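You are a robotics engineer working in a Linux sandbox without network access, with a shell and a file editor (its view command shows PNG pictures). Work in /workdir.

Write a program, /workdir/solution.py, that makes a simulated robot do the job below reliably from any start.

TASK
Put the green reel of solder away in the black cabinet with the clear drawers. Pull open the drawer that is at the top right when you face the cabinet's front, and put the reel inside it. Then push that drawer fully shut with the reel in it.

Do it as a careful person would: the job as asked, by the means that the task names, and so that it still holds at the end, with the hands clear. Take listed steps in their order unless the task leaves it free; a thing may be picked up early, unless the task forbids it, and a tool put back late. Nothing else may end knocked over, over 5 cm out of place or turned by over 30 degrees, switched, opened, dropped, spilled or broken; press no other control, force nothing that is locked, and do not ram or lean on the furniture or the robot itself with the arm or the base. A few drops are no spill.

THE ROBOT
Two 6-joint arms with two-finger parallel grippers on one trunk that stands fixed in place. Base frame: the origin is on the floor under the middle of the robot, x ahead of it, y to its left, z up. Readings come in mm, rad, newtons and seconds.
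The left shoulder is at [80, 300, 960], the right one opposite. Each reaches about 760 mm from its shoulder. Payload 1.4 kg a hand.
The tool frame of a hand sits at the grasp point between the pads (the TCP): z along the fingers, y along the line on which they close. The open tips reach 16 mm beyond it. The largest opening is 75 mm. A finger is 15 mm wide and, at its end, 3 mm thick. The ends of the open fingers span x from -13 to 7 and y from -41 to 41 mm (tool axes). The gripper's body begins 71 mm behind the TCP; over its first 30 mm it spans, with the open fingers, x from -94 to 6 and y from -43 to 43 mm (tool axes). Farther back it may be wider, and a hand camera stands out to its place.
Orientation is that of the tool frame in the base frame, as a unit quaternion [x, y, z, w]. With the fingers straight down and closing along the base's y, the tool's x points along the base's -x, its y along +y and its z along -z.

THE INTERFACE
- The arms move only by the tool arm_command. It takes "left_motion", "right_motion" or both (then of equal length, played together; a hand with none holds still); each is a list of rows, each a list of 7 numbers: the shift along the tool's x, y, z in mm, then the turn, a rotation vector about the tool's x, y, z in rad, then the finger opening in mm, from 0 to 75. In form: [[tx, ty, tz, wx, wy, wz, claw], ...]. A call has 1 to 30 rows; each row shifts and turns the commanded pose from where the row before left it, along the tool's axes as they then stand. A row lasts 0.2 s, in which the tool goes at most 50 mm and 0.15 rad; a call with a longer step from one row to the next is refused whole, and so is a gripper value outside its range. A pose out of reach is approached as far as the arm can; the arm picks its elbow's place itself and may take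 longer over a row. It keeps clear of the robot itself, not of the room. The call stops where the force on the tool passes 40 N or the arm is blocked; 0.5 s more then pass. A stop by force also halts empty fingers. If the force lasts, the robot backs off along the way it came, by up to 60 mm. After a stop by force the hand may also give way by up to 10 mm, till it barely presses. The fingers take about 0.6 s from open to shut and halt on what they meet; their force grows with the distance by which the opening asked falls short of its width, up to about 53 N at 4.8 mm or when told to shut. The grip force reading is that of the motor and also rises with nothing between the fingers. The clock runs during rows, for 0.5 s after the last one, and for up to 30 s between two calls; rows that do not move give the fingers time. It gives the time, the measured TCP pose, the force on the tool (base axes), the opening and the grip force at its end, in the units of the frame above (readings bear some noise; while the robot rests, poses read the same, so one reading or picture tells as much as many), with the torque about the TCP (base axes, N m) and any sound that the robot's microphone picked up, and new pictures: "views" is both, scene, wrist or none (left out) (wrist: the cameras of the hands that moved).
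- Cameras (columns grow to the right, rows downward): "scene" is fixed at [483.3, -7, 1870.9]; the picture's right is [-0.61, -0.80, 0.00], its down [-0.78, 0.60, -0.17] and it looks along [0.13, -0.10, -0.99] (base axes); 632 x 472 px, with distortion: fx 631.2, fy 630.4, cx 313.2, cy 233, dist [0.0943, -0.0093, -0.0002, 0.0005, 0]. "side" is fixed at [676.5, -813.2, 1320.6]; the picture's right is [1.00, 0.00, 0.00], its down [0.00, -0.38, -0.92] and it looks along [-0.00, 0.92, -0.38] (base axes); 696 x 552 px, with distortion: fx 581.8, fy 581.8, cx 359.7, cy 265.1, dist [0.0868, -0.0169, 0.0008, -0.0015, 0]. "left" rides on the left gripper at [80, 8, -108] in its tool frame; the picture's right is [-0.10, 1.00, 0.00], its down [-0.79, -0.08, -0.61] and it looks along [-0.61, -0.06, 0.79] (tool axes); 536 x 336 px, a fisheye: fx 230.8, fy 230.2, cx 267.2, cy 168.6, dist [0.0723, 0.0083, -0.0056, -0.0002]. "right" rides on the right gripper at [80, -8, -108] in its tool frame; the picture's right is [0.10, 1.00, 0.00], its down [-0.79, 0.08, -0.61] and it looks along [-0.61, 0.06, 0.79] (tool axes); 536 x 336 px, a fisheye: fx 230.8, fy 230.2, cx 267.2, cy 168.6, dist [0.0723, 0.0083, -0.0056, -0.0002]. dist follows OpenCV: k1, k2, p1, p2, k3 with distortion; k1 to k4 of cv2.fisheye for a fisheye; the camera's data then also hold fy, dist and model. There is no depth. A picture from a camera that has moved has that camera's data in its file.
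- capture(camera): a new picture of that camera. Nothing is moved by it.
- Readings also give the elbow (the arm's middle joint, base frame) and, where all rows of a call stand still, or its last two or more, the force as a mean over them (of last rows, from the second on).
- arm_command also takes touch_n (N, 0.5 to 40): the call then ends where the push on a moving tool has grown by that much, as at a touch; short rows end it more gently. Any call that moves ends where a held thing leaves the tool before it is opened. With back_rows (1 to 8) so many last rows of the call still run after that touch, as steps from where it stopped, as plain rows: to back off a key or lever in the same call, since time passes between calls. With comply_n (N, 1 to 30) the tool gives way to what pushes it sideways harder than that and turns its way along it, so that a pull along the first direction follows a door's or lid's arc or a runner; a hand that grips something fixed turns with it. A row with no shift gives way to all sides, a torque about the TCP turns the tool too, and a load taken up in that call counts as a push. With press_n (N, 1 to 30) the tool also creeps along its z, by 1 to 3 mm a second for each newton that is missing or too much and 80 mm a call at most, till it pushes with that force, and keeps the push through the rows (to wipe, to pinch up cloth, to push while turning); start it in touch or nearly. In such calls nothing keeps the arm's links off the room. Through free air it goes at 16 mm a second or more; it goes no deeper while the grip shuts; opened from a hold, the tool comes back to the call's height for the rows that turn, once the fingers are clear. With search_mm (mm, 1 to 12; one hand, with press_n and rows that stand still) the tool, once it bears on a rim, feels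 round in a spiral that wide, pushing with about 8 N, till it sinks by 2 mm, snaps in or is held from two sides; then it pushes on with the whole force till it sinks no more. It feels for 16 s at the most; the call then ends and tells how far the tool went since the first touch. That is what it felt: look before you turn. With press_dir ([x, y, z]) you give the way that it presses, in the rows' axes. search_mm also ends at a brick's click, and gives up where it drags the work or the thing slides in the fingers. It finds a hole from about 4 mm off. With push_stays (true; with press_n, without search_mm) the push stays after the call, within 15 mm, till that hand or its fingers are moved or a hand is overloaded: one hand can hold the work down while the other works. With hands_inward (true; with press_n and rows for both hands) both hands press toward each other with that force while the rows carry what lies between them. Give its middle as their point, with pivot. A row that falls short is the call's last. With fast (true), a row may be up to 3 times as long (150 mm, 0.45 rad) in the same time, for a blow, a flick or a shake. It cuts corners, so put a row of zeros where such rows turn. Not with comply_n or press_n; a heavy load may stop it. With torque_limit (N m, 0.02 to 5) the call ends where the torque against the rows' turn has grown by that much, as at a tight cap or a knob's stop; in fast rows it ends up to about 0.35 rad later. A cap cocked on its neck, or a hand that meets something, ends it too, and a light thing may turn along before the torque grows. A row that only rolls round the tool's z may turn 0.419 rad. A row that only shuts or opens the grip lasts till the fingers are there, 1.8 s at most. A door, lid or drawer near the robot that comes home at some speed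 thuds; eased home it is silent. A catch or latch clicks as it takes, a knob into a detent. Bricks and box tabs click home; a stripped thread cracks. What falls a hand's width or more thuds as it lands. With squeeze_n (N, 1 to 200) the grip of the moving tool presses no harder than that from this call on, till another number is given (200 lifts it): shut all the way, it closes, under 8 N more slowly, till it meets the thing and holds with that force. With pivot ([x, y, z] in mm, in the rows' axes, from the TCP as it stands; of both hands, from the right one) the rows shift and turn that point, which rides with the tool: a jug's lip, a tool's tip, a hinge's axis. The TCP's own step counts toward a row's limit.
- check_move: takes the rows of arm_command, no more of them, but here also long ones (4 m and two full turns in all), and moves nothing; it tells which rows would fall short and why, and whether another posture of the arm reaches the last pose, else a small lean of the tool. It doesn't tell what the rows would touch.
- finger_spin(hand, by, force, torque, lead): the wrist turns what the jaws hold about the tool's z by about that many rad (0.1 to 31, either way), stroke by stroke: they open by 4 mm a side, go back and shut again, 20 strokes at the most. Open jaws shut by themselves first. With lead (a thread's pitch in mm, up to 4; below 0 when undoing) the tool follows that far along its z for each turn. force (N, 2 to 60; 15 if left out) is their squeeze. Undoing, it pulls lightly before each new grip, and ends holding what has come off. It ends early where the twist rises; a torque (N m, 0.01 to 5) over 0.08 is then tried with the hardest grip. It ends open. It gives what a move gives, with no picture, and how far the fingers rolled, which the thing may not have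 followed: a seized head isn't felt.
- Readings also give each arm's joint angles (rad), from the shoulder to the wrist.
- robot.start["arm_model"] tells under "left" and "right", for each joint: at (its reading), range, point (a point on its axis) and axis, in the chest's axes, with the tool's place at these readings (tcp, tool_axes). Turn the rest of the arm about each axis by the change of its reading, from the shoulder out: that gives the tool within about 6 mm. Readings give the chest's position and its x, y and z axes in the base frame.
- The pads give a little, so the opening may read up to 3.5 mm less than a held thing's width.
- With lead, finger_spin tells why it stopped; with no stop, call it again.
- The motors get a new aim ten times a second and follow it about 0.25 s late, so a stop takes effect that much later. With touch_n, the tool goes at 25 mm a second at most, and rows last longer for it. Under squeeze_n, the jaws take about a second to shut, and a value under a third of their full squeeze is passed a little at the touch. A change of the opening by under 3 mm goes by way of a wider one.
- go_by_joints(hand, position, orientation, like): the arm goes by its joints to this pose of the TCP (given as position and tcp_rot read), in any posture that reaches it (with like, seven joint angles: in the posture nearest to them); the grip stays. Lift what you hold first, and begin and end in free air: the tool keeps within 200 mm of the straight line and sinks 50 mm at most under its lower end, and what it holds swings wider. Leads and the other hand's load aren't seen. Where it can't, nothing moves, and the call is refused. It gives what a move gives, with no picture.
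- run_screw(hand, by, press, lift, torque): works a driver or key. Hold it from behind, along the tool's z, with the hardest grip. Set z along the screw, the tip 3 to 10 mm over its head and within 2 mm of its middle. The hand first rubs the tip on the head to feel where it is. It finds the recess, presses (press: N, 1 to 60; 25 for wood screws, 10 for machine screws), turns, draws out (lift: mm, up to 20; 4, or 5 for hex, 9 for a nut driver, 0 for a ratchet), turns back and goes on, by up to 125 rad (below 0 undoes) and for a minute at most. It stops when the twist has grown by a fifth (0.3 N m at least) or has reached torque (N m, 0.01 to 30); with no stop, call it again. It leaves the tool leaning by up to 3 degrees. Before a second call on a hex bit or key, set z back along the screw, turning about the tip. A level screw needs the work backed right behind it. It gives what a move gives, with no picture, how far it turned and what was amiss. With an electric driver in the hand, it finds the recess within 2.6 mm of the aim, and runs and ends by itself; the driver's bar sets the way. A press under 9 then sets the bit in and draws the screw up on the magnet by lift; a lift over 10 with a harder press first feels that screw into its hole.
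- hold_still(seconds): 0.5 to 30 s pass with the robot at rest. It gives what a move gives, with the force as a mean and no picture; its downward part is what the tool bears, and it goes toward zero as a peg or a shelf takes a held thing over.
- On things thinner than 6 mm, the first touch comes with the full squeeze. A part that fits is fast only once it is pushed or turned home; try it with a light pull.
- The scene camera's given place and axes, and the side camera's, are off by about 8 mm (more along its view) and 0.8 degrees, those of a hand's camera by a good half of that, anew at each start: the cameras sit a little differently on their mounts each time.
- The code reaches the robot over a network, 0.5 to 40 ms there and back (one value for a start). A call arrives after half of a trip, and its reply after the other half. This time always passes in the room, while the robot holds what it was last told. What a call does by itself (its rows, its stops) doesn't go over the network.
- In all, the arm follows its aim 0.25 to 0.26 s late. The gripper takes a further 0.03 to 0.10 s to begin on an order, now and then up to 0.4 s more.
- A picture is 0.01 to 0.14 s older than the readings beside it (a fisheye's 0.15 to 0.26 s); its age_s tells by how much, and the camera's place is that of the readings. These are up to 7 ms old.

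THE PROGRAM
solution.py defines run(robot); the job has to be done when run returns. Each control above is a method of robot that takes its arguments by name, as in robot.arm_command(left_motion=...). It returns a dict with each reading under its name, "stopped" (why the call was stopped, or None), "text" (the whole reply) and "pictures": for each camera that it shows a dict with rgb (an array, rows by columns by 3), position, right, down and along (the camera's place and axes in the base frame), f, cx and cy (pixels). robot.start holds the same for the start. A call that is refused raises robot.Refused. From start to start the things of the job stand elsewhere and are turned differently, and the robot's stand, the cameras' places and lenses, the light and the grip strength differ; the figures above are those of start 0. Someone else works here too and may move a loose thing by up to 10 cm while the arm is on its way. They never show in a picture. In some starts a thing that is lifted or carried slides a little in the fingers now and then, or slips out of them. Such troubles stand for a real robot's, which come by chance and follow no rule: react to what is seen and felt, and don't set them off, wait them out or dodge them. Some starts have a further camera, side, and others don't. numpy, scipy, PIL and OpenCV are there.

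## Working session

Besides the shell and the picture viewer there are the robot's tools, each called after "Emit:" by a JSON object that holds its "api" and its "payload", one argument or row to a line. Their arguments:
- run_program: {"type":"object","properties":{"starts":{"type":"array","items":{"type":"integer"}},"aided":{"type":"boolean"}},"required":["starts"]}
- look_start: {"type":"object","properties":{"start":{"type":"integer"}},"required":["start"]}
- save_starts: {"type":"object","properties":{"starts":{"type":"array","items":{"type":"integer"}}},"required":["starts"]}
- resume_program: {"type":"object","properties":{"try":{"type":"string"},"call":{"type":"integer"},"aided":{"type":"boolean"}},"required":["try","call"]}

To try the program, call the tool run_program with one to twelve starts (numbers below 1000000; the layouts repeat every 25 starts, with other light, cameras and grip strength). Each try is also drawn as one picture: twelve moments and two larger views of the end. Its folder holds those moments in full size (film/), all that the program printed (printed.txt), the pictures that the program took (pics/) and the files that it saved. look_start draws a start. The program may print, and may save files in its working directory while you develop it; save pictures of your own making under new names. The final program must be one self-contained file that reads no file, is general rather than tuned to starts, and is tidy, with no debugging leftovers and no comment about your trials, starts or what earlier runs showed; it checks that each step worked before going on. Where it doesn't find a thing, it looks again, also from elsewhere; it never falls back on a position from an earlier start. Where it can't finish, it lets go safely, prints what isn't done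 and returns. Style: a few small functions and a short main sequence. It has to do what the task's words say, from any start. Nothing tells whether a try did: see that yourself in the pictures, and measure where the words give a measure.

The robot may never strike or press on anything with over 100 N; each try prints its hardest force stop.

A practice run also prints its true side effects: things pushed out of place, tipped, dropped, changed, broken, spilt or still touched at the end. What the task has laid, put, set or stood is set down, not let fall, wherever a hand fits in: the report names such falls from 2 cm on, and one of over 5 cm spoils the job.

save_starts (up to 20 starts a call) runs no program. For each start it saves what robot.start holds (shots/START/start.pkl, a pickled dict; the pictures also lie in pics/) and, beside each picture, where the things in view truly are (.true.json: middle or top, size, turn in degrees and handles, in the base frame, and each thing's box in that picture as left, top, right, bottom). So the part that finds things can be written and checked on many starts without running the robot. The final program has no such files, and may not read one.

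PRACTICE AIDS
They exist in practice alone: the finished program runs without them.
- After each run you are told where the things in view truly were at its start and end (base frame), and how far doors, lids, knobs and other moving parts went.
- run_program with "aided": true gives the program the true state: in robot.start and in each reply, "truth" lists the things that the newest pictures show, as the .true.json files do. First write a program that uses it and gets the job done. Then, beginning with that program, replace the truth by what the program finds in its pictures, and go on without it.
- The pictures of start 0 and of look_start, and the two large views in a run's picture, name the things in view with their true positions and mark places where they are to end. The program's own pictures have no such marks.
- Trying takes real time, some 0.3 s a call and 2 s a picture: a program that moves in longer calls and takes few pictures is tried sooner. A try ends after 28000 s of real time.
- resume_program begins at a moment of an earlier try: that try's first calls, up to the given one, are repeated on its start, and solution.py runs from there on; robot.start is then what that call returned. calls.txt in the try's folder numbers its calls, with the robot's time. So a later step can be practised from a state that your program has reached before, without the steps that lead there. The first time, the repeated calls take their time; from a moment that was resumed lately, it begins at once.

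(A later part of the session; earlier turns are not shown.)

View /workdir/pics/m_scene0.png

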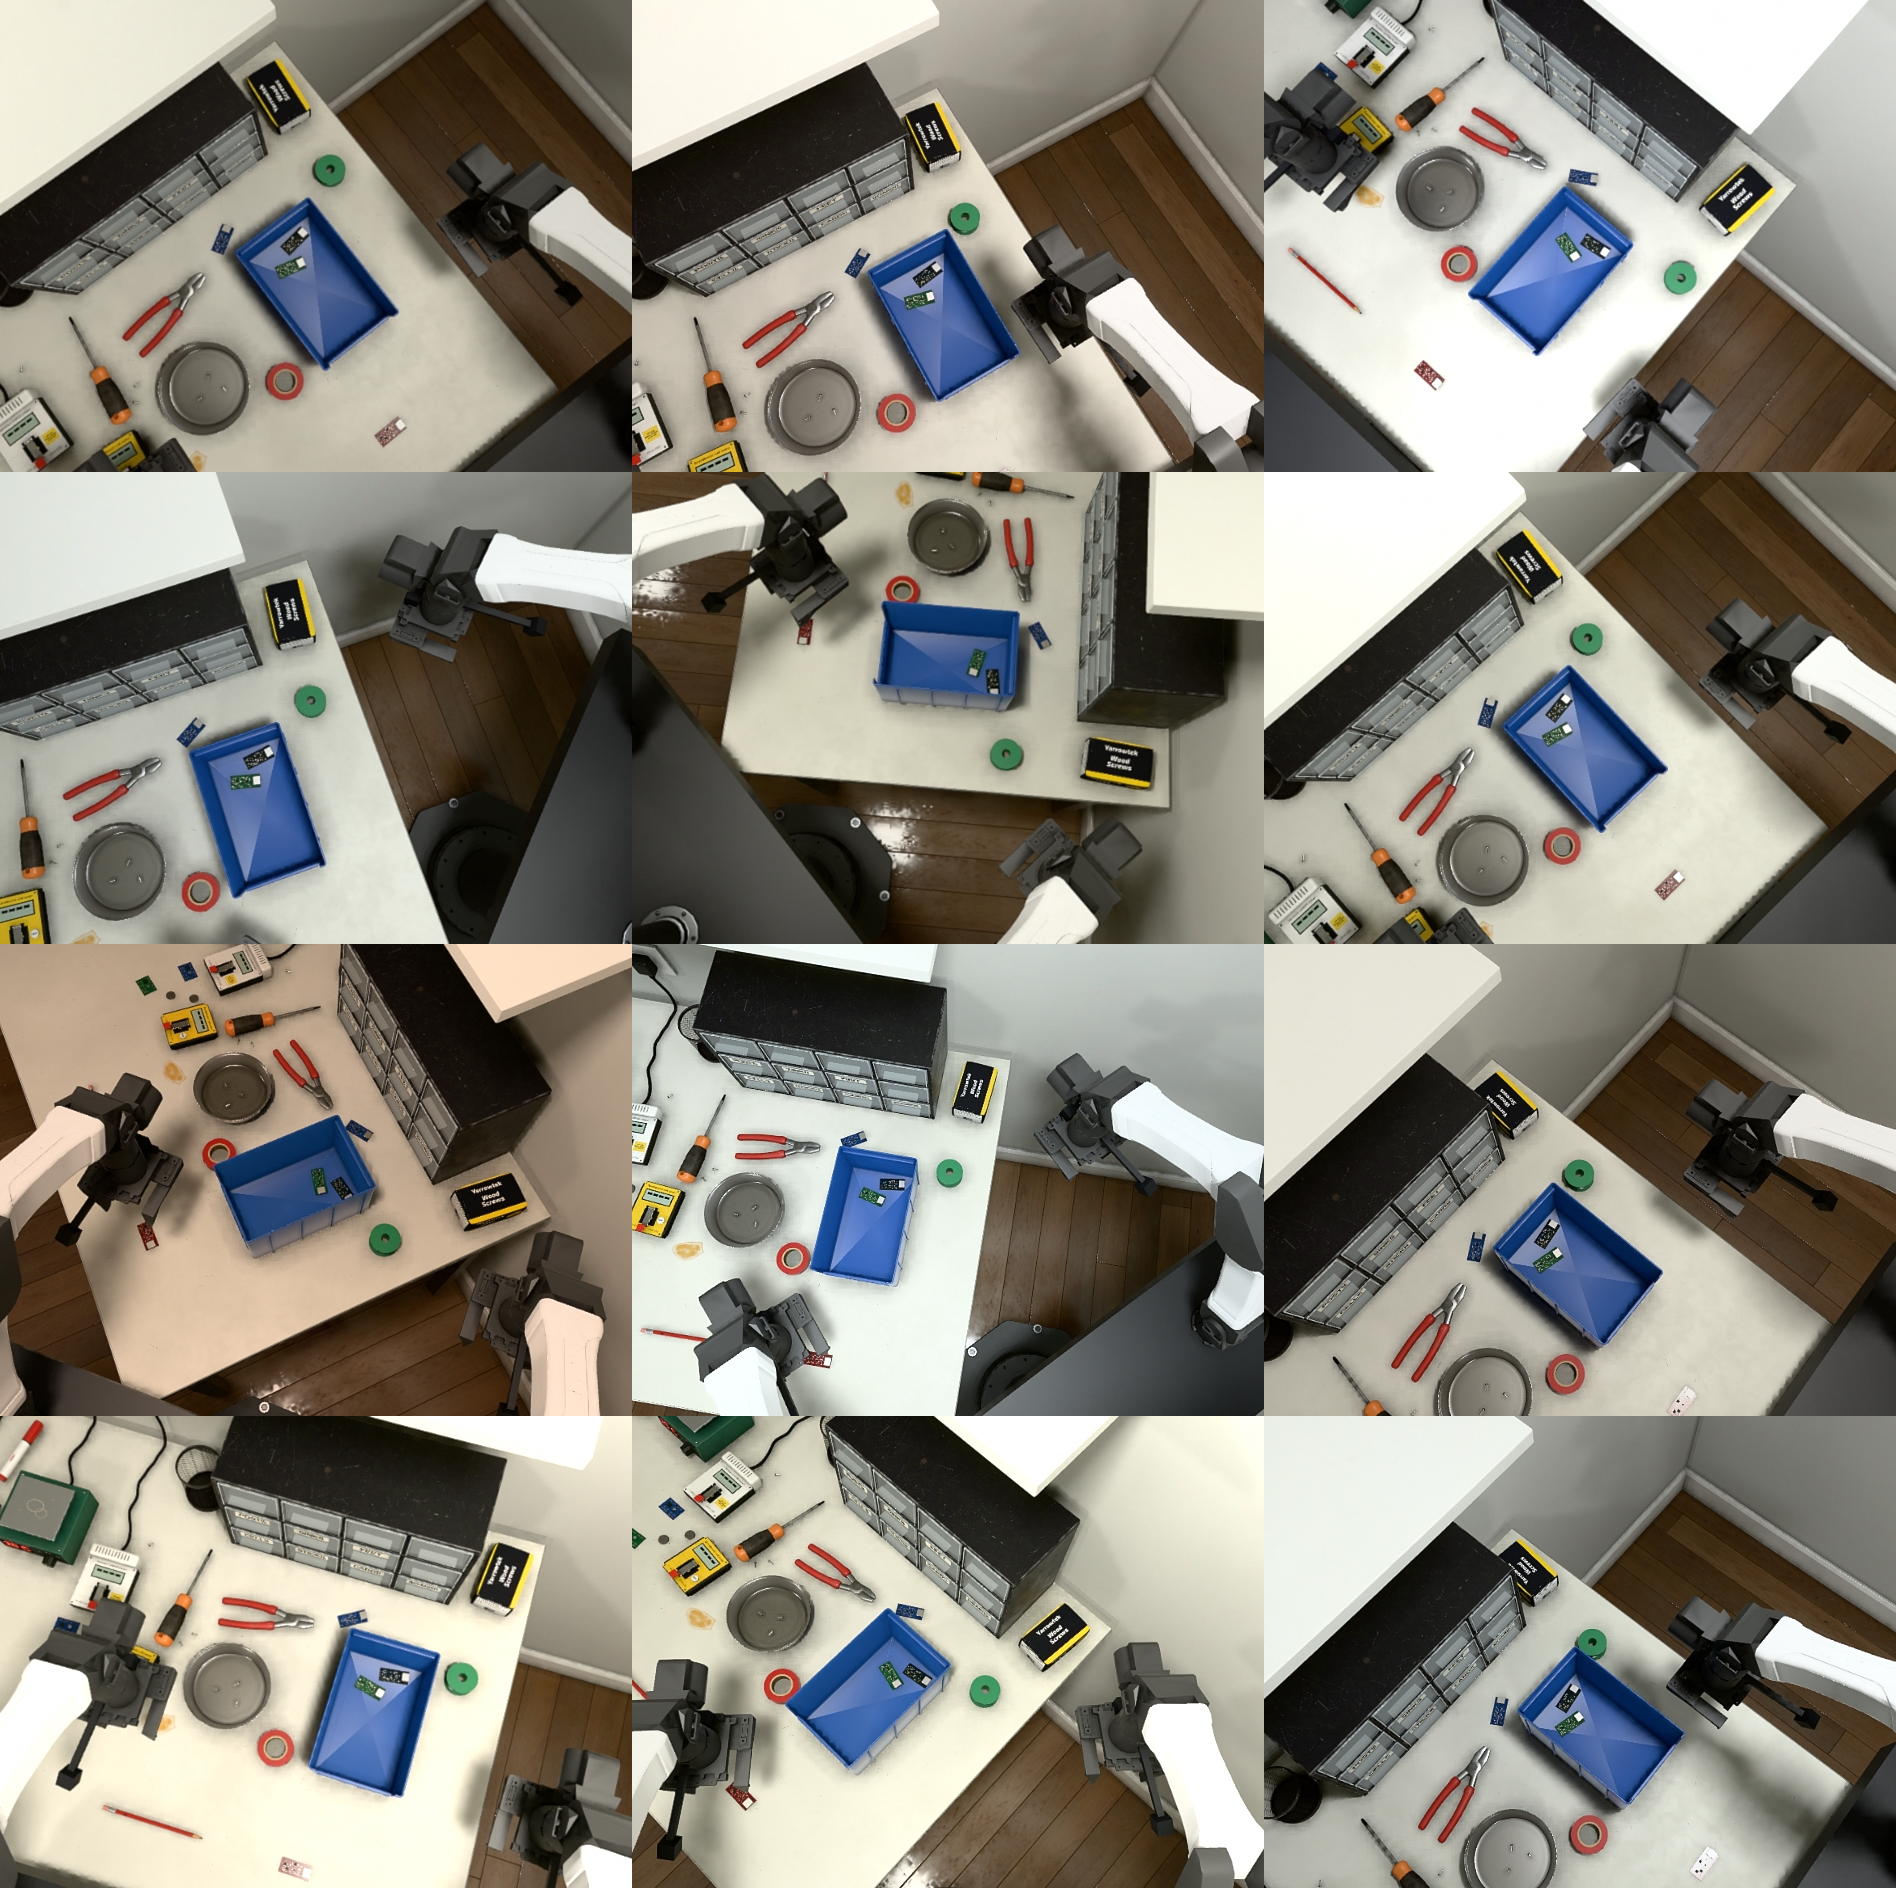

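View /workdir/pics/m_side0.png

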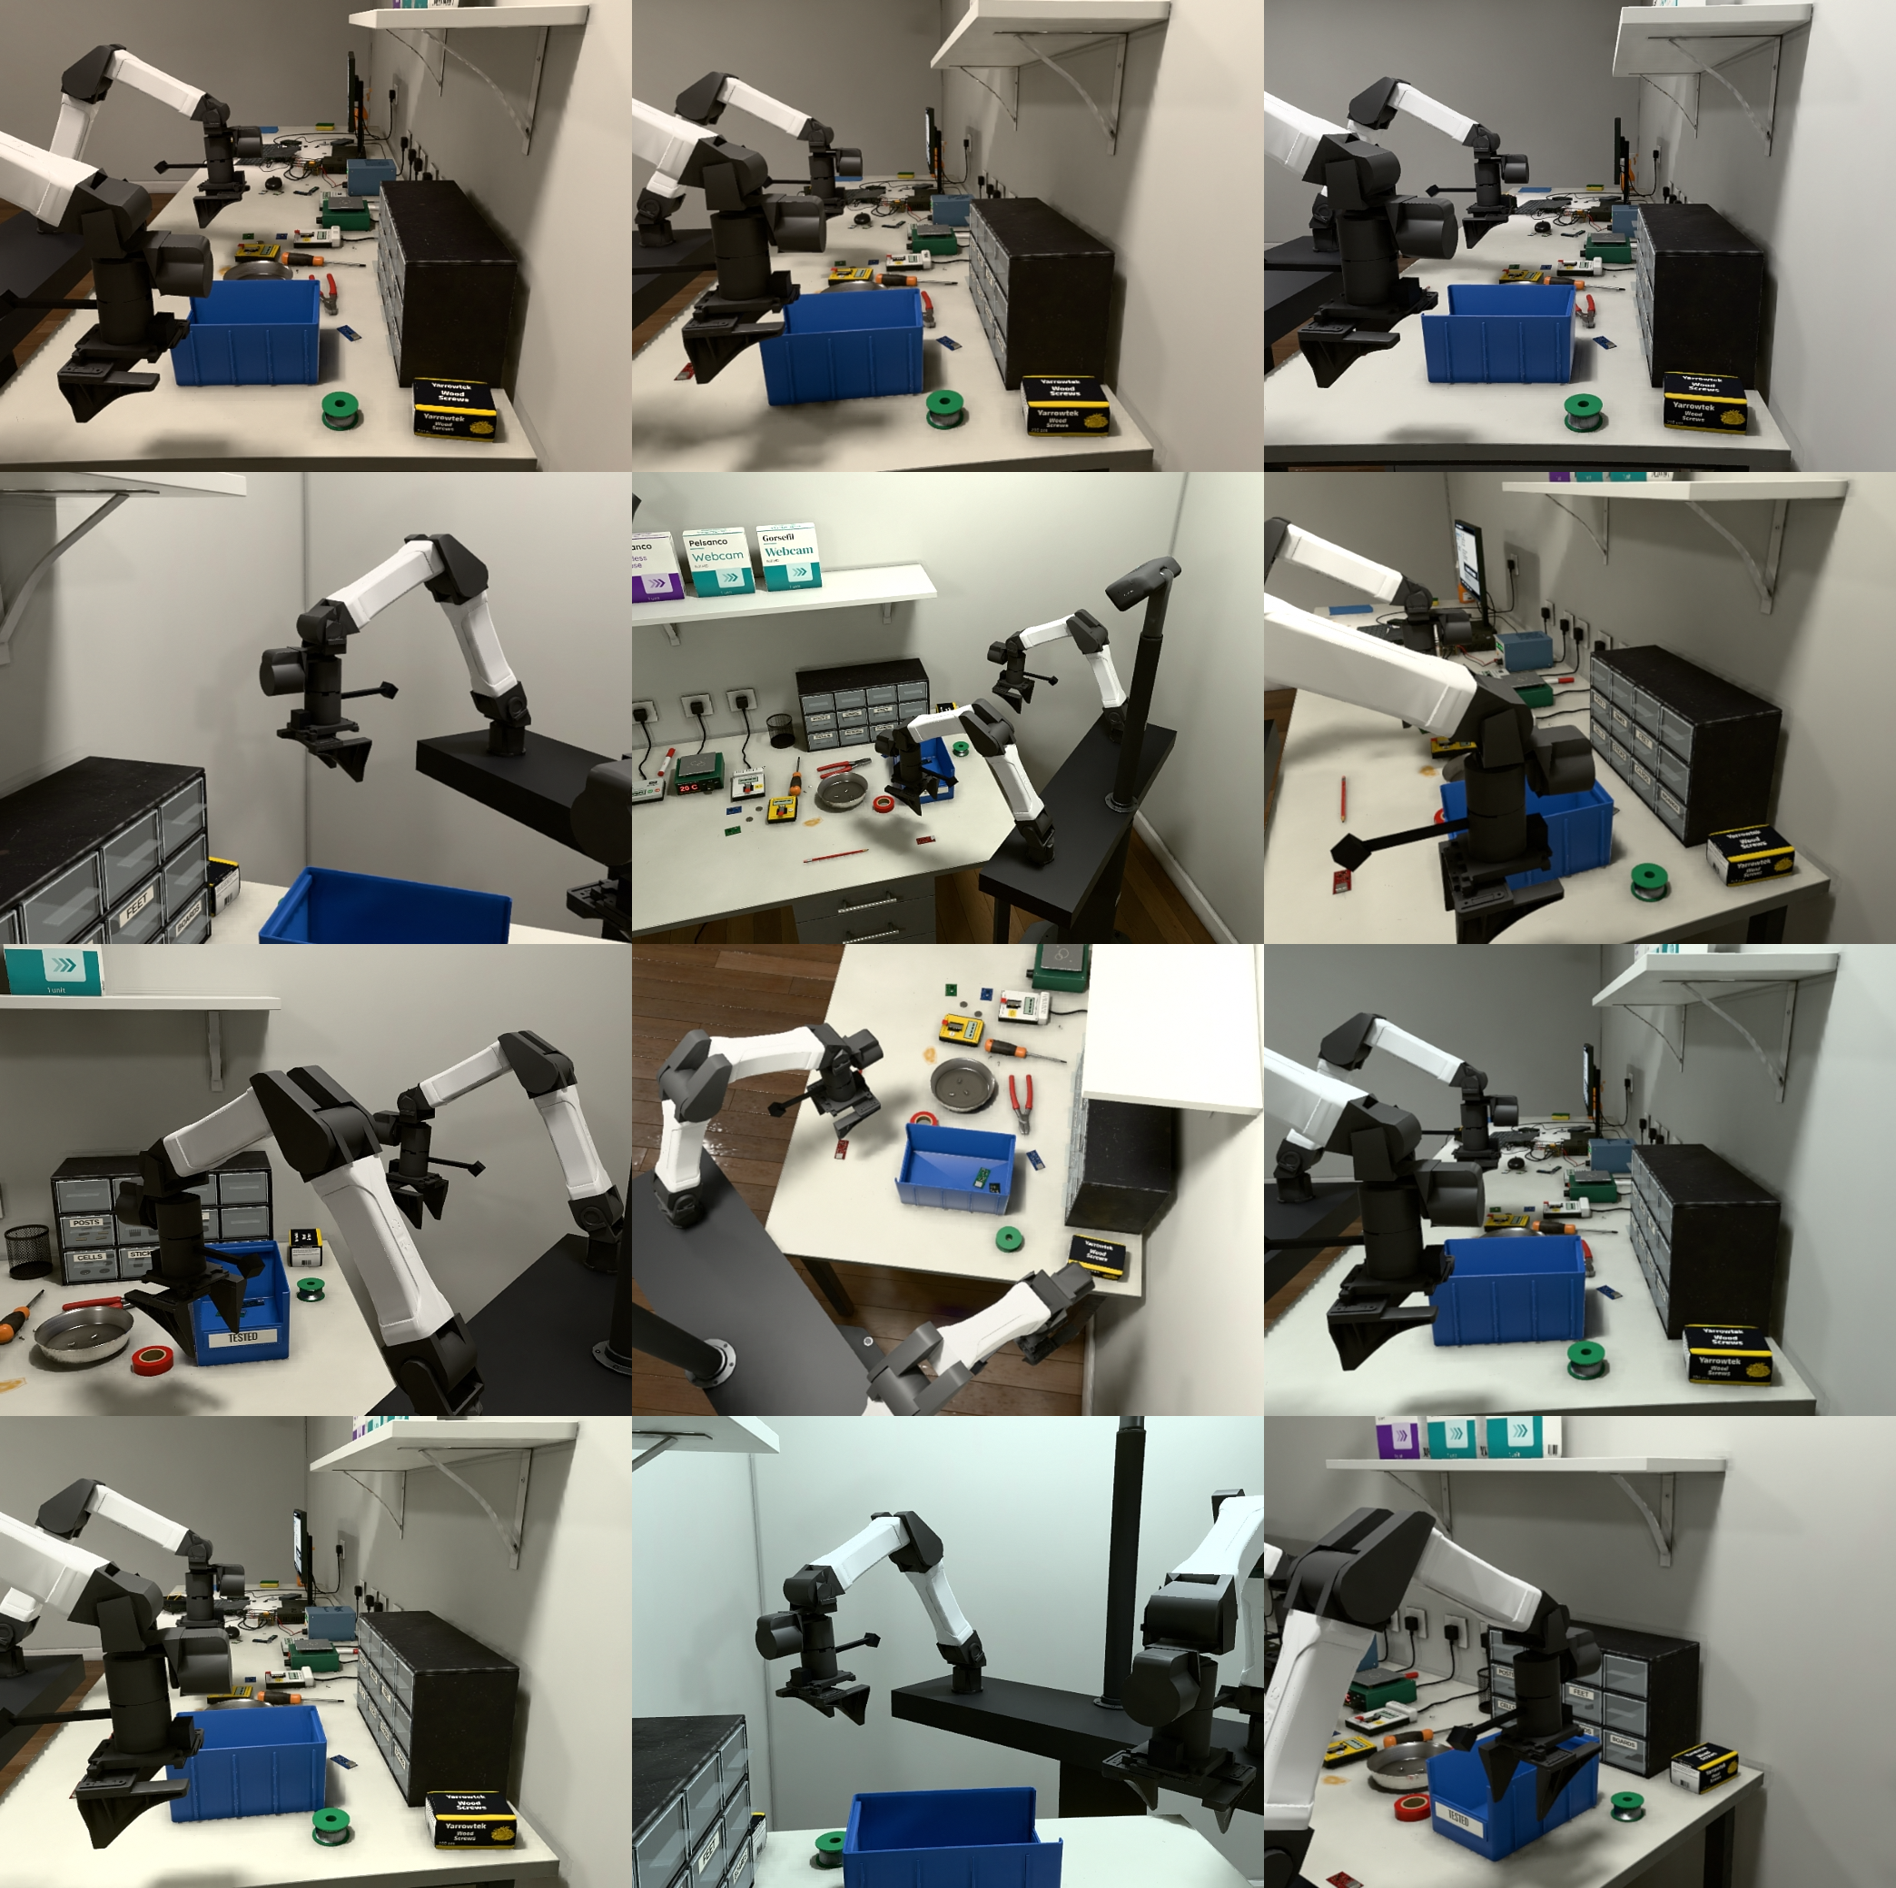

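```bash
cd /workdir && python3 - <<'E'
from PIL import Image
import json
ims=[]
for s in range(40):
    T=json.load(open(f'shots/{s}/pics/000_side.true.json'))['things']
    for t in T:
        if t['name']=='top right small parts cabinet drawer' and 'box' in t:
            b=t['box']; ims.append(((b[2]-b[0])*(b[3]-b[1]),s,b))
ims.sort(reverse=True)
print(ims)
W=Image.new('RGB',(500*3,500*3))
for i,(a,s,b) in enumerate(ims[:9]):
    im=Image.open(f'shots/{s}/pics/000_side.png')
    cx,cy=(b[0]+b[2])/2,(b[1]+b[3])/2
    W.paste(im.crop((int(cx-70),int(cy-60),int(cx+70),int(cy+80))).resize((500,500),Image.LANCZOS),((i%3)*500,(i//3)*500))
W.save('pics/z.png')
E
cat shots/3/pics/000_side.true.json
```

```text
[(5292, 3, [174, 357, 228, 455]), (4848, 35, [106, 351, 154, 452]), (4635, 37, [82, 361, 127, 464]), (4488, 17, [84, 371, 128, 473]), (4320, 28, [92, 356, 137, 452]), (3977, 10, [94, 360, 135, 457]), (3672, 12, [183, 324, 219, 426]), (3570, 22, [303, 154, 373, 205]), (3053, 26, [435, 281, 478, 352]), (2970, 31, [103, 364, 133, 463]), (2912, 29, [195, 313, 227, 404]), (2760, 5, [434, 273, 474, 342]), (2622, 34, [426, 271, 464, 340]), (2548, 11, [374, 278, 423, 330]), (2376, 33, [429, 277, 462, 349]), (2106, 6, [241, 266, 295, 305]), (2100, 39, [424, 284, 454, 354]), (2046, 36, [403, 275, 434, 341]), (2040, 14, [402, 279, 436, 339]), (1904, 24, [430, 288, 458, 356]), (1876, 25, [398, 282, 426, 349]), (1876, 9, [429, 282, 457, 349]), (1768, 20, [429, 286, 455, 354]), (1610, 21, [428, 285, 451, 355]), (1608, 8, [427, 287, 451, 354]), (1540, 13, [422, 282, 444, 352]), (1452, 1, [393, 283, 415, 349]), (1428, 15, [429, 279, 450, 347]), (1380, 32, [168, 330, 188, 399]), (1368, 0, [427, 281, 446, 353]), (1311, 16, [478, 250, 501, 307]), (1173, 38, [423, 282, 440, 351]), (1170,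 30, [428, 286, 446, 351]), (1140, 23, [273, 288, 311, 318]), (1008, 2, [415, 281, 431, 344]), (896, 7, [485, 228, 499, 292]), (825, 4, [292, 244, 325, 269]), (741, 18, [422, 301, 435, 358]), (686, 19, [225, 304, 239, 353]), (140, 27, [406, 296, 416, 310])]
{"time_s": 0.0, "things": [{"name": "top right small parts cabinet drawer", "centre": [769.0, -165.0, 925.0], "handles": [[710.0, -106.0, 941.0]], "moves": "slides", "axis": [-0.71, 0.71, 0.0], "now": 0.0, "shut_open": [0.0, 125.0], "box": [174, 357, 228, 455]}, {"name": "solder reel", "centre": [566.0, -127.0, 754.0], "size": [54.0, 54.0, 28.0], "yaw": 168.0, "tilt": 0, "foot_top_z": [740.0, 768.0]}, {"name": "top right small parts cabinet drawer inside", "top": [770.0, -166.0, 906.0], "size": [88.0, 145.0], "yaw": -135.0}, {"name": "used adapter board", "centre": [403.0, 304.0, 744.0], "size": [52.0, 24.0, 8.0], "yaw": -135.0, "tilt": 0, "foot_top_z": [740.0, 747.0]}, {"name": "insulating tape", "centre": [590.0, 244.0, 749.0], "size": [62.0, 62.0, 19.0], "yaw": -135.0, "tilt": 0, "foot_top_z": [740.0, 759.0]}, {"name": "pencil", "centre": [580.0, 481.0, 744.0], "size": [172.0, 8.0, 8.0], "yaw": -135.0, "tilt": 0, "foot_top_z": [740.0, 748.0]}, {"name": "parts bin", "centre": [559.0, 78.0, 802.0], "size": [150.0, 235.0, 125.0], "yaw": -135.0, "tilt": 0, "foot_top_z": [740.0, 865.0], "handles": [[478.0, 159.0, 805.0]], "box": [284, 461, 565, 556]}, {"name": "box of wood screws", "centre": [668.0, -251.0, 766.0], "size": [112.0, 72.0, 52.0], "yaw": -51.0, "tilt": 0, "foot_top_z": [740.0, 792.0], "box": [230, 449, 265, 520]}, {"name": "steel parts dish", "centre": [721.0, 269.0, 761.0], "size": [150.0, 146.0, 42.0], "yaw": -135.0, "tilt": 0, "foot_top_z": [740.0, 782.0]}, {"name": "used adapter board", "centre": [608.0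, 49.0, 748.0], "size": [52.0, 24.0, 8.0], "yaw": -149.0, "tilt": 0, "foot_top_z": [744.0, 751.0]}, {"name": "used adapter board", "centre": [607.0, 1.0, 748.0], "size": [52.0, 24.0, 8.0], "yaw": -127.0, "tilt": 0, "foot_top_z": [744.0, 751.0]}, {"name": "middle right small parts cabinet drawer", "centre": [769.0, -165.0, 848.0], "handles": [[710.0, -106.0, 864.0]], "moves": "slides", "axis": [-0.71, 0.71, 0.0], "now": 0.0, "shut_open": [0.0, 125.0], "box": [178, 423, 231, 526]}, {"name": "small circuit board", "centre": [748.0, -144.0, 755.0], "size": [42.0, 30.0, 7.0], "yaw": -128.0, "tilt": 0, "foot_top_z": [752.0, 759.0], "box": [183, 543, 192, 556]}, {"name": "bottom right small parts cabinet drawer", "centre": [769.0, -165.0, 770.0], "handles": [[710.0, -106.0, 786.0]], "moves": "slides", "axis": [-0.71, 0.71, 0.0], "now": 0.0, "shut_open": [0.0, 125.0], "box": [182, 487, 233, 556]}, {"name": "tester's TEST key", "centre": [800.0, 412.0, 764.0], "handles": [[800.0, 412.0, 765.0]], "moves": "slides", "axis": [0.0, 0.0, -1.0], "now": -0.0, "shut_open": [0.0, 2.0]}, {"name": "pliers", "centre": [803.0, 156.0, 748.0], "size": [173.0, 40.0, 16.0], "yaw": -126.0, "tilt": 1, "foot_top_z": [738.0, 757.0], "handles": [[833.0, 184.0, 747.0]]}]}
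```

View /workdir/pics/z.png

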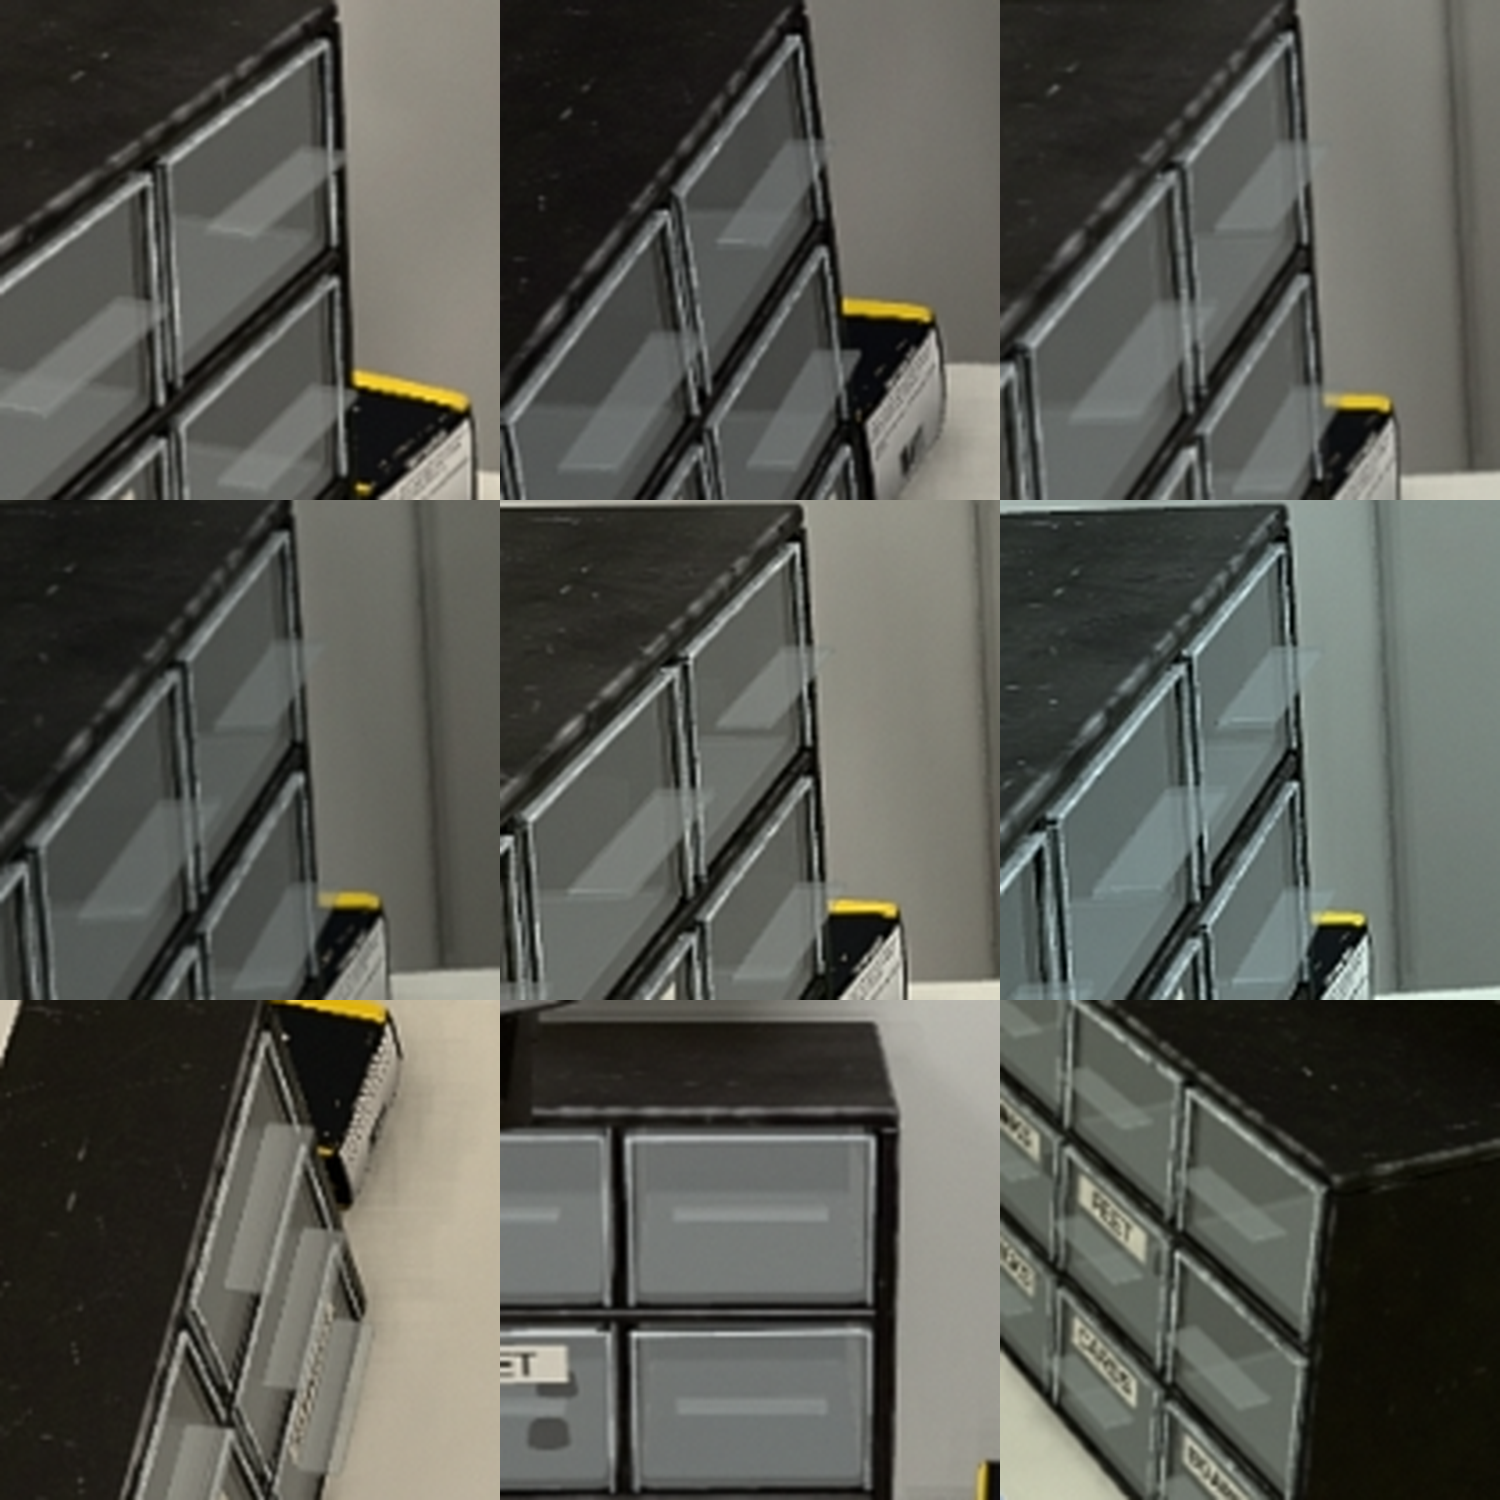

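```bash
mkdir -p /workdir/dev && cd /workdir/dev && cat > kin.py <<'E'
import numpy as np, pickle
from scipy.spatial.transform import Rotation as Rot
from scipy.optimize import least_squares
FREE=[0,1,3,4,5,6]
class Kin:
    def __init__(s,start,hand):
        m=start['arm_model'][hand]
        s.at=np.array(m['at']); s.rng=np.array(m['range']); s.pt=np.array(m['point'])+start['chest position']; s.ax=np.array(m['axis'])
        s.tcp=np.array(m['tcp'])+start['chest position']; s.R0=Rot.from_matrix(np.array(m['tool_axes']).T).as_matrix()
    def fk(s,q,pts=False):
        R=np.eye(3); t=np.zeros(3); P=[]
        for i in FREE:
            P.append(R@s.pt[i]+t)
            Ri=Rot.from_rotvec(s.ax[i]/np.linalg.norm(s.ax[i])*(q[i]-s.at[i])).as_matrix()
            t=t+R@(s.pt[i]-Ri@s.pt[i]); R=R@Ri
        if pts: return R@s.tcp+t,R@s.R0,np.array(P)
        return R@s.tcp+t,R@s.R0
    def ik(s,p,R,q0=None):
        q=np.array(s.at if q0 is None else q0,float)
        def res(x):
            q[FREE]=x; pp,RR=s.fk(q)
            return np.r_[pp-p,200*Rot.from_matrix(R.T@RR).as_rotvec()]
        r=least_squares(res,np.clip(q[FREE],s.rng[FREE,0]+1e-3,s.rng[FREE,1]-1e-3),bounds=(s.rng[FREE,0],s.rng[FREE,1]))
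        q[FREE]=r.x
        return q.copy(),np.linalg.norm(r.fun)
def tool(yaw,tilt,roll=0):
    """tilt from straight down toward heading yaw; degrees"""
    D=np.diag([-1.,1,-1])
    return Rot.from_euler('ZY',[yaw,-tilt],degrees=True).as_matrix()@D@Rot.from_euler('z',roll,degrees=True).as_matrix()
if __name__=='__main__':
    np.set_printoptions(precision=2,suppress=True)
    st=pickle.load(open('../shots/0/start.pkl','rb'))
    K={h:Kin(st,h) for h in ['left','right']}
    print(K['right'].fk(K['right'].at))
    for name,h,ax in [('A',(777,-73,941),0),('B',(777,-173,941),0),('C',(710,-106,941),-45)]:
        u=np.array([np.cos(np.radians(ax)),np.sin(np.radians(ax)),0])
        for hand in K:
            for dy in [0,15,30,45,-15]:
                for roll in [90,-90]:
                    out=[]
                    for d in [0,170]:
                        q,e=K[hand].ik(np.array(h)-u*(d+10),tool(ax+dy,90,roll)); out.append((round(e,1),np.degrees(q[FREE]).round()))
                    if out[0][0]<5: print(name,hand,dy,roll,out)
E
python3 kin.py
```

```text
(array([ 399.2, -300.2,  885.7]), array([[-1.  , -0.01,  0.01],
       [-0.01,  1.  , -0.01],
       [-0.01, -0.01, -1.  ]]))
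A right 0 90 [(np.float64(0.0), array([ 19.,  70.,  59., -39., 109.,  90.])), (np.float64(0.0), array([ 26.,  43., 117., -71., 116.,  90.]))]
A right 0 -90 [(np.float64(0.0), array([ 27.,  84.,  30., -24., 117., -90.])), (np.float64(0.0), array([ 36.,  49., 104., -63., 126., -90.]))]
A right 15 90 [(np.float64(0.0), array([ 14.,  72.,  56., -38.,  89.,  90.])), (np.float64(0.0), array([ 20.,  43., 117., -71.,  95.,  90.]))]
A right 15 -90 [(np.float64(0.0), array([ 23.,  73.,  52., -36.,  98., -90.])), (np.float64(0.0), array([ 32.,  45., 113., -68., 107., -90.]))]
A right 30 90 [(np.float64(0.0), array([ 10.,  78.,  42., -30.,  70.,  90.])), (np.float64(0.0), array([ 14.,  45., 113., -68.,  74.,  90.]))]
A right 30 -90 [(np.float64(0.0), array([ 19.,  70.,  59., -39.,  79., -90.])), (np.float64(0.0), array([ 26.,  43., 117., -71.,  86., -90.]))]
A right 45 -90 [(np.float64(0.0), array([ 14.,  72.,  56., -37.,  59., -90.])), (np.float64(0.0), array([ 20.,  43., 117., -71.,  65., -90.]))]
A right -15 90 [(np.float64(0.0), array([ 23.,  74.,  52., -36., 128.,  90.])), (np.float64(0.0), array([ 32.,  45., 112., -68., 137.,  90.]))]
B right 0 90 [(np.float64(0.0), array([  9.,  65.,  71., -45.,  99.,  90.])), (np.float64(0.0), array([ 13.,  39., 126., -76., 103.,  90.]))]
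B right 0 -90 [(np.float64(0.0), array([ 18.,  69.,  61., -40., 108., -90.])), (np.float64(0.0), array([ 25.,  43., 119., -71., 115., -90.]))]
B right 15 90 [(np.float64(0.0), array([  4.,  67.,  65., -42.,  79.,  90.])), (np.float64(0.0), array([  6.,  41., 124., -74.,  81.,  90.]))]
B right 15 -90 [(np.float64(0.0), array([ 13.,  65.,  70., -45.,  88., -90.])), (np.float64(0.0), array([ 19.,  40., 125., -75.,  94., -90.]))]
B right 30 90 [(np.float64(0.0), array([  1.,  75.,  50., -34.,  61.,  90.])), (np.float64(0.0), array([  1.,  44., 117., -70.,  61.,  90.]))]
B right 30 -90 [(np.float64(0.0), array([  9.,  65.,  71., -45.,  69., -90.])), (np.float64(0.0), array([ 12.,  39., 126., -76.,  72., -90.]))]
B right 45 -90 [(np.float64(0.0), array([  4.,  67.,  65., -42.,  49., -90.])), (np.float64(0.0), array([  6.,  41., 124., -74.,  51., -90.]))]
B right -15 90 [(np.float64(0.0), array([ 13.,  65.,  70., -45., 118.,  90.])), (np.float64(0.0), array([ 19.,  40., 125., -75., 124.,  90.]))]
B right -15 -90 [(np.float64(0.0), array([ 21.,  80.,  40., -29., 126., -90.])), (np.float64(0.0), array([ 29.,  47., 109., -66., 134., -90.]))]
C left 0 90 [(np.float64(0.0), array([ 32.,  75.,  50., -34.,  77., -90.])), (np.float64(0.0), array([ 27.,  44., 115., -69.,  72., -90.]))]
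C left 0 -90 [(np.float64(0.2), array([ 24.,  92.,  14., -16.,  69.,  90.])), (np.float64(0.0), array([ 17.,  49., 105., -64.,  62.,  90.]))]
C left 15 90 [(np.float64(0.0), array([ 37.,  78.,  42., -31.,  97., -90.])), (np.float64(0.0), array([ 33.,  45., 113., -68.,  93., -90.]))]
C left 15 -90 [(np.float64(0.0), array([ 28.,  77.,  45., -32.,  88.,  90.])), (np.float64(0.0), array([ 21.,  45., 112., -68.,  81.,  90.]))]
C left 30 -90 [(np.float64(0.0), array([ 32.,  75.,  50., -34., 107.,  90.])), (np.float64(0.0), array([ 27.,  44., 115., -69., 102.,  90.]))]
C left 45 -90 [(np.float64(0.0), array([ 37.,  78.,  42., -30., 127.,  90.])), (np.float64(0.0), array([ 33.,  45., 113., -68., 123.,  90.]))]
C left -15 90 [(np.float64(0.0), array([ 28.,  77.,  45., -32.,  58., -90.])), (np.float64(0.0), array([ 21.,  46., 112., -68.,  51., -90.]))]
C right 0 90 [(np.float64(0.0), array([ 30.,  71.,  58., -39., 165.,  90.])), (np.float64(13.4), array([ 47.,  61.,  69., -12., 178., 118.]))]
C right 15 90 [(np.float64(0.0), array([ 27.,  62.,  76., -48., 147.,  90.])), (np.float64(0.0), array([ 46.,  58.,  86., -53., 166.,  90.]))]
C right 15 -90 [(np.float64(2.1), array([ 32.,  92.,  14., -16., 151., -90.])), (np.float64(0.0), array([ 48.,  80.,  39., -29., 168., -90.]))]
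C right 30 90 [(np.float64(0.0), array([ 23.,  58.,  85., -53., 128.,  90.])), (np.float64(0.0), array([ 43.,  52.,  98., -60., 148.,  90.]))]
C right 30 -90 [(np.float64(0.0), array([ 30.,  70.,  59., -39., 135., -90.])), (np.float64(0.0), array([ 47.,  66.,  68., -44., 152., -90.]))]
C right 45 90 [(np.float64(0.0), array([ 18.,  56.,  89., -55., 108.,  90.])), (np.float64(0.0), array([ 38.,  48., 106., -64., 128.,  90.]))]
C right 45 -90 [(np.float64(0.0), array([ 27.,  62.,  76., -48., 117., -90.])), (np.float64(0.0), array([ 46.,  57.,  86., -53., 136., -90.]))]
```

```bash
cd /workdir && python3 - <<'E'
from PIL import Image
import numpy as np
W=Image.new('RGB',(1600,1600))
def g(im): return Image.fromarray((255*(np.asarray(im)/255.)**0.5).astype('uint8'))
im=Image.open('shots/0/pics/000_side.png').convert('RGB'); W.paste(g(im.crop((0,200,300,500)).resize((800,800),Image.LANCZOS)),(0,0))
im=Image.open('shots/3/pics/000_side.png').convert('RGB'); W.paste(g(im.crop((250,130,500,380)).resize((800,800),Image.LANCZOS)),(800,0))
im=Image.open('shots/6/pics/000_side.png').convert('RGB'); W.paste(g(im.crop((80,230,330,480)).resize((800,800),Image.LANCZOS)),(0,800))
im=Image.open('shots/0/pics/000_right.png').convert('RGB'); W.paste(g(im.crop((60,0,460,336)).resize((800,672),Image.LANCZOS)),(800,800))
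W.save('pics/z.png')
E
```

```text
(no output)
```

View /workdir/pics/z.png

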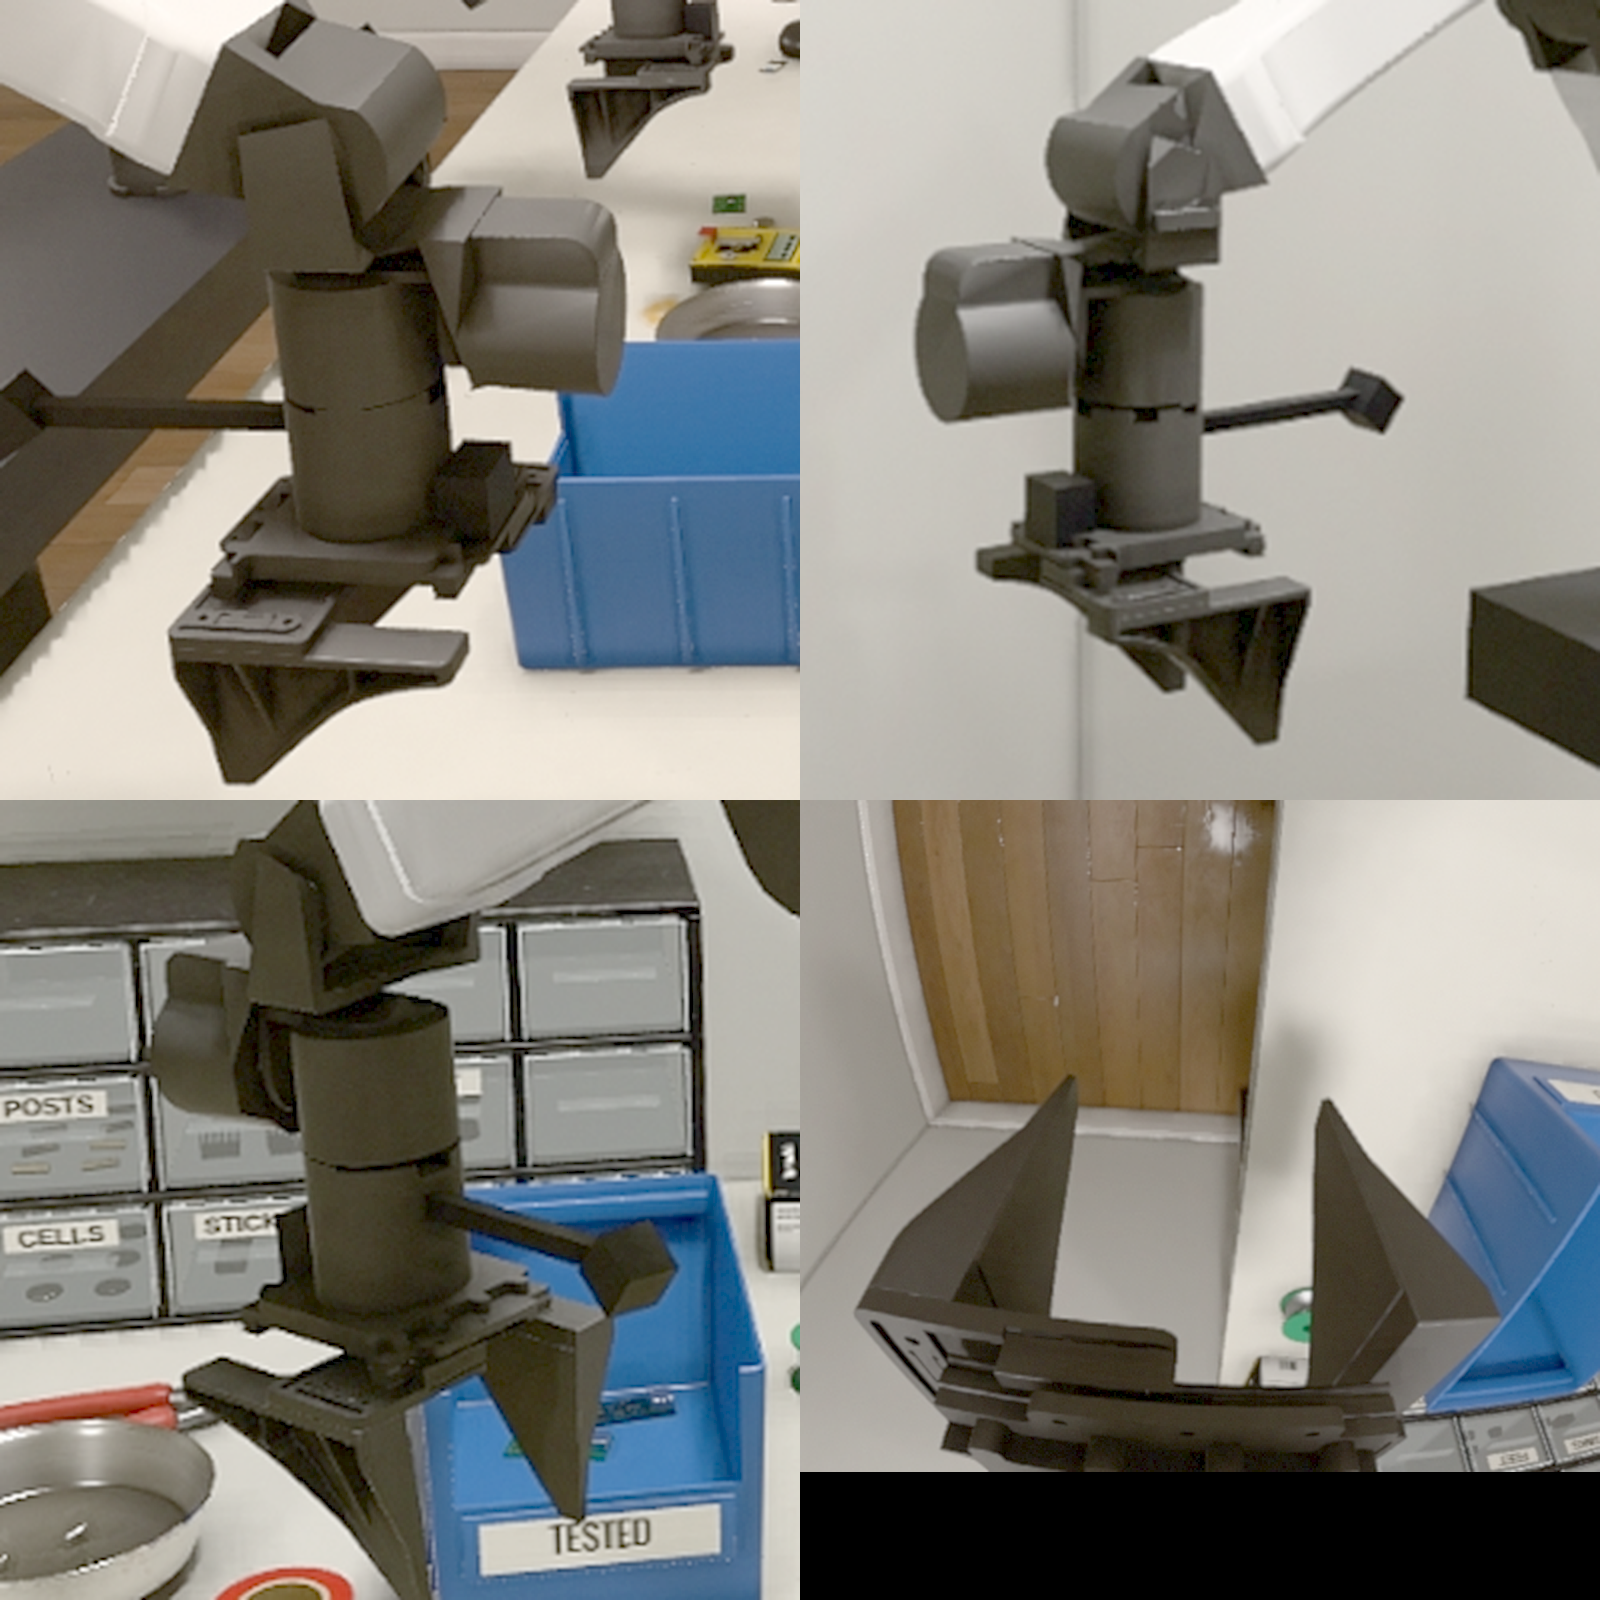

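```bash
cd /workdir && cat > dev/base0.py <<'E'
import numpy as np, pickle
from scipy.spatial.transform import Rotation as Rot
np.set_printoptions(precision=1,suppress=True,linewidth=200)
def tool(yaw,tilt,roll=0):
    D=np.diag([-1.,1,-1])
    return Rot.from_euler('ZY',[yaw,-tilt],degrees=True).as_matrix()@D@Rot.from_euler('z',roll,degrees=True).as_matrix()
LOG=[]
class Arm:
    def __init__(s,robot,h):
        s.robot=robot; s.h=h; s.read(robot.start); s.cp,s.cR=s.p.copy(),s.R.copy(); s.grip=75
    def read(s,r):
        s.r=r; s.p=np.array(r[s.h+'_position']); s.R=Rot.from_quat(r[s.h+'_tcp_rot']).as_matrix(); s.f=np.array(r[s.h+'_force']); s.gap=r[s.h+'_finger_gap']
        LOG.append(r)
    def show(s,tag):
        print(tag,'t',s.r['time'],'p',s.p,'dp',s.p-s.cp,'dR',np.degrees(Rot.from_matrix(s.R@s.cR.T).as_rotvec()),'f',s.f,'gap',s.gap,s.r[s.h+'_grasp_force'],'q',np.degrees(s.r[s.h+'_joint angles']).round(),s.r['stopped'])
    def go(s,p=None,R=None,grip=None,step=35,still=0,tag='',**kw):
        p=s.cp if p is None else np.array(p,float); R=s.cR if R is None else R
        if grip is not None: s.grip=grip
        w=Rot.from_matrix(s.cR.T@R).as_rotvec()
        n=int(max(1,np.ceil(np.linalg.norm(p-s.cp)/step),np.ceil(np.linalg.norm(w)/0.13)))
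        rows=[]; Rk=s.cR
        for k in range(n):
            rows.append([*map(float,Rk.T@(p-s.cp)/n),*map(float,w/n),s.grip]); Rk=Rk@Rot.from_rotvec(w/n).as_matrix()
        rows+=[[0,0,0,0,0,0,s.grip]]*still
        s.cp,s.cR=p,R
        while rows:
            s.read(s.robot.arm_command(**{s.h+'_motion':rows[:30]},**kw)); rows=rows[30:]
        s.show(tag)
def save(): pickle.dump(LOG,open('log.pkl','wb'))
E
cat dev/base0.py > solution.py; cat >> solution.py <<'E'
def run(robot):
    a=Arm(robot,'right')
    a.go(still=2); a.go(still=2)
    a.go([450,-350,1000],tag='up'); print(a.r['text'])
    a.go(still=2); a.go(still=2);a.go(still=2)
    a.go([620,-400,1090],tool(0,90,0),tag='fwd',views='both'); print(a.r['text'], a.r['pictures'].keys())
    a.go(still=2); a.go(still=2)
    for roll in [-62,-107,-17,28,73,110]:
        a.go(R=tool(0,90,roll),tag=f'roll{roll}',still=3,views='both')
    a.go(R=tool(0,90,28),grip=0,still=5,views='both')
    a.go(R=tool(0,90,-62),grip=0,still=5,views='both')
    a.go(R=tool(0,90,-90),grip=30,still=5,views='both')
    for x in [600,660,720]:
        a.go([x,-73,960],tool(15,90,-90),still=3,views='both')
    a.go([600,-73,1000])
    a.go(R=tool(15,90,90))
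    for x in [600,660,720]:
        a.go([x,-73,960],tool(15,90,90),still=3,views='both')
    a.go([600,-73,1000])
    print(robot.check_move(right_motion=[[0,0,300,0,0,0,30]]))
    save()
E
```

```text
(no output)
```

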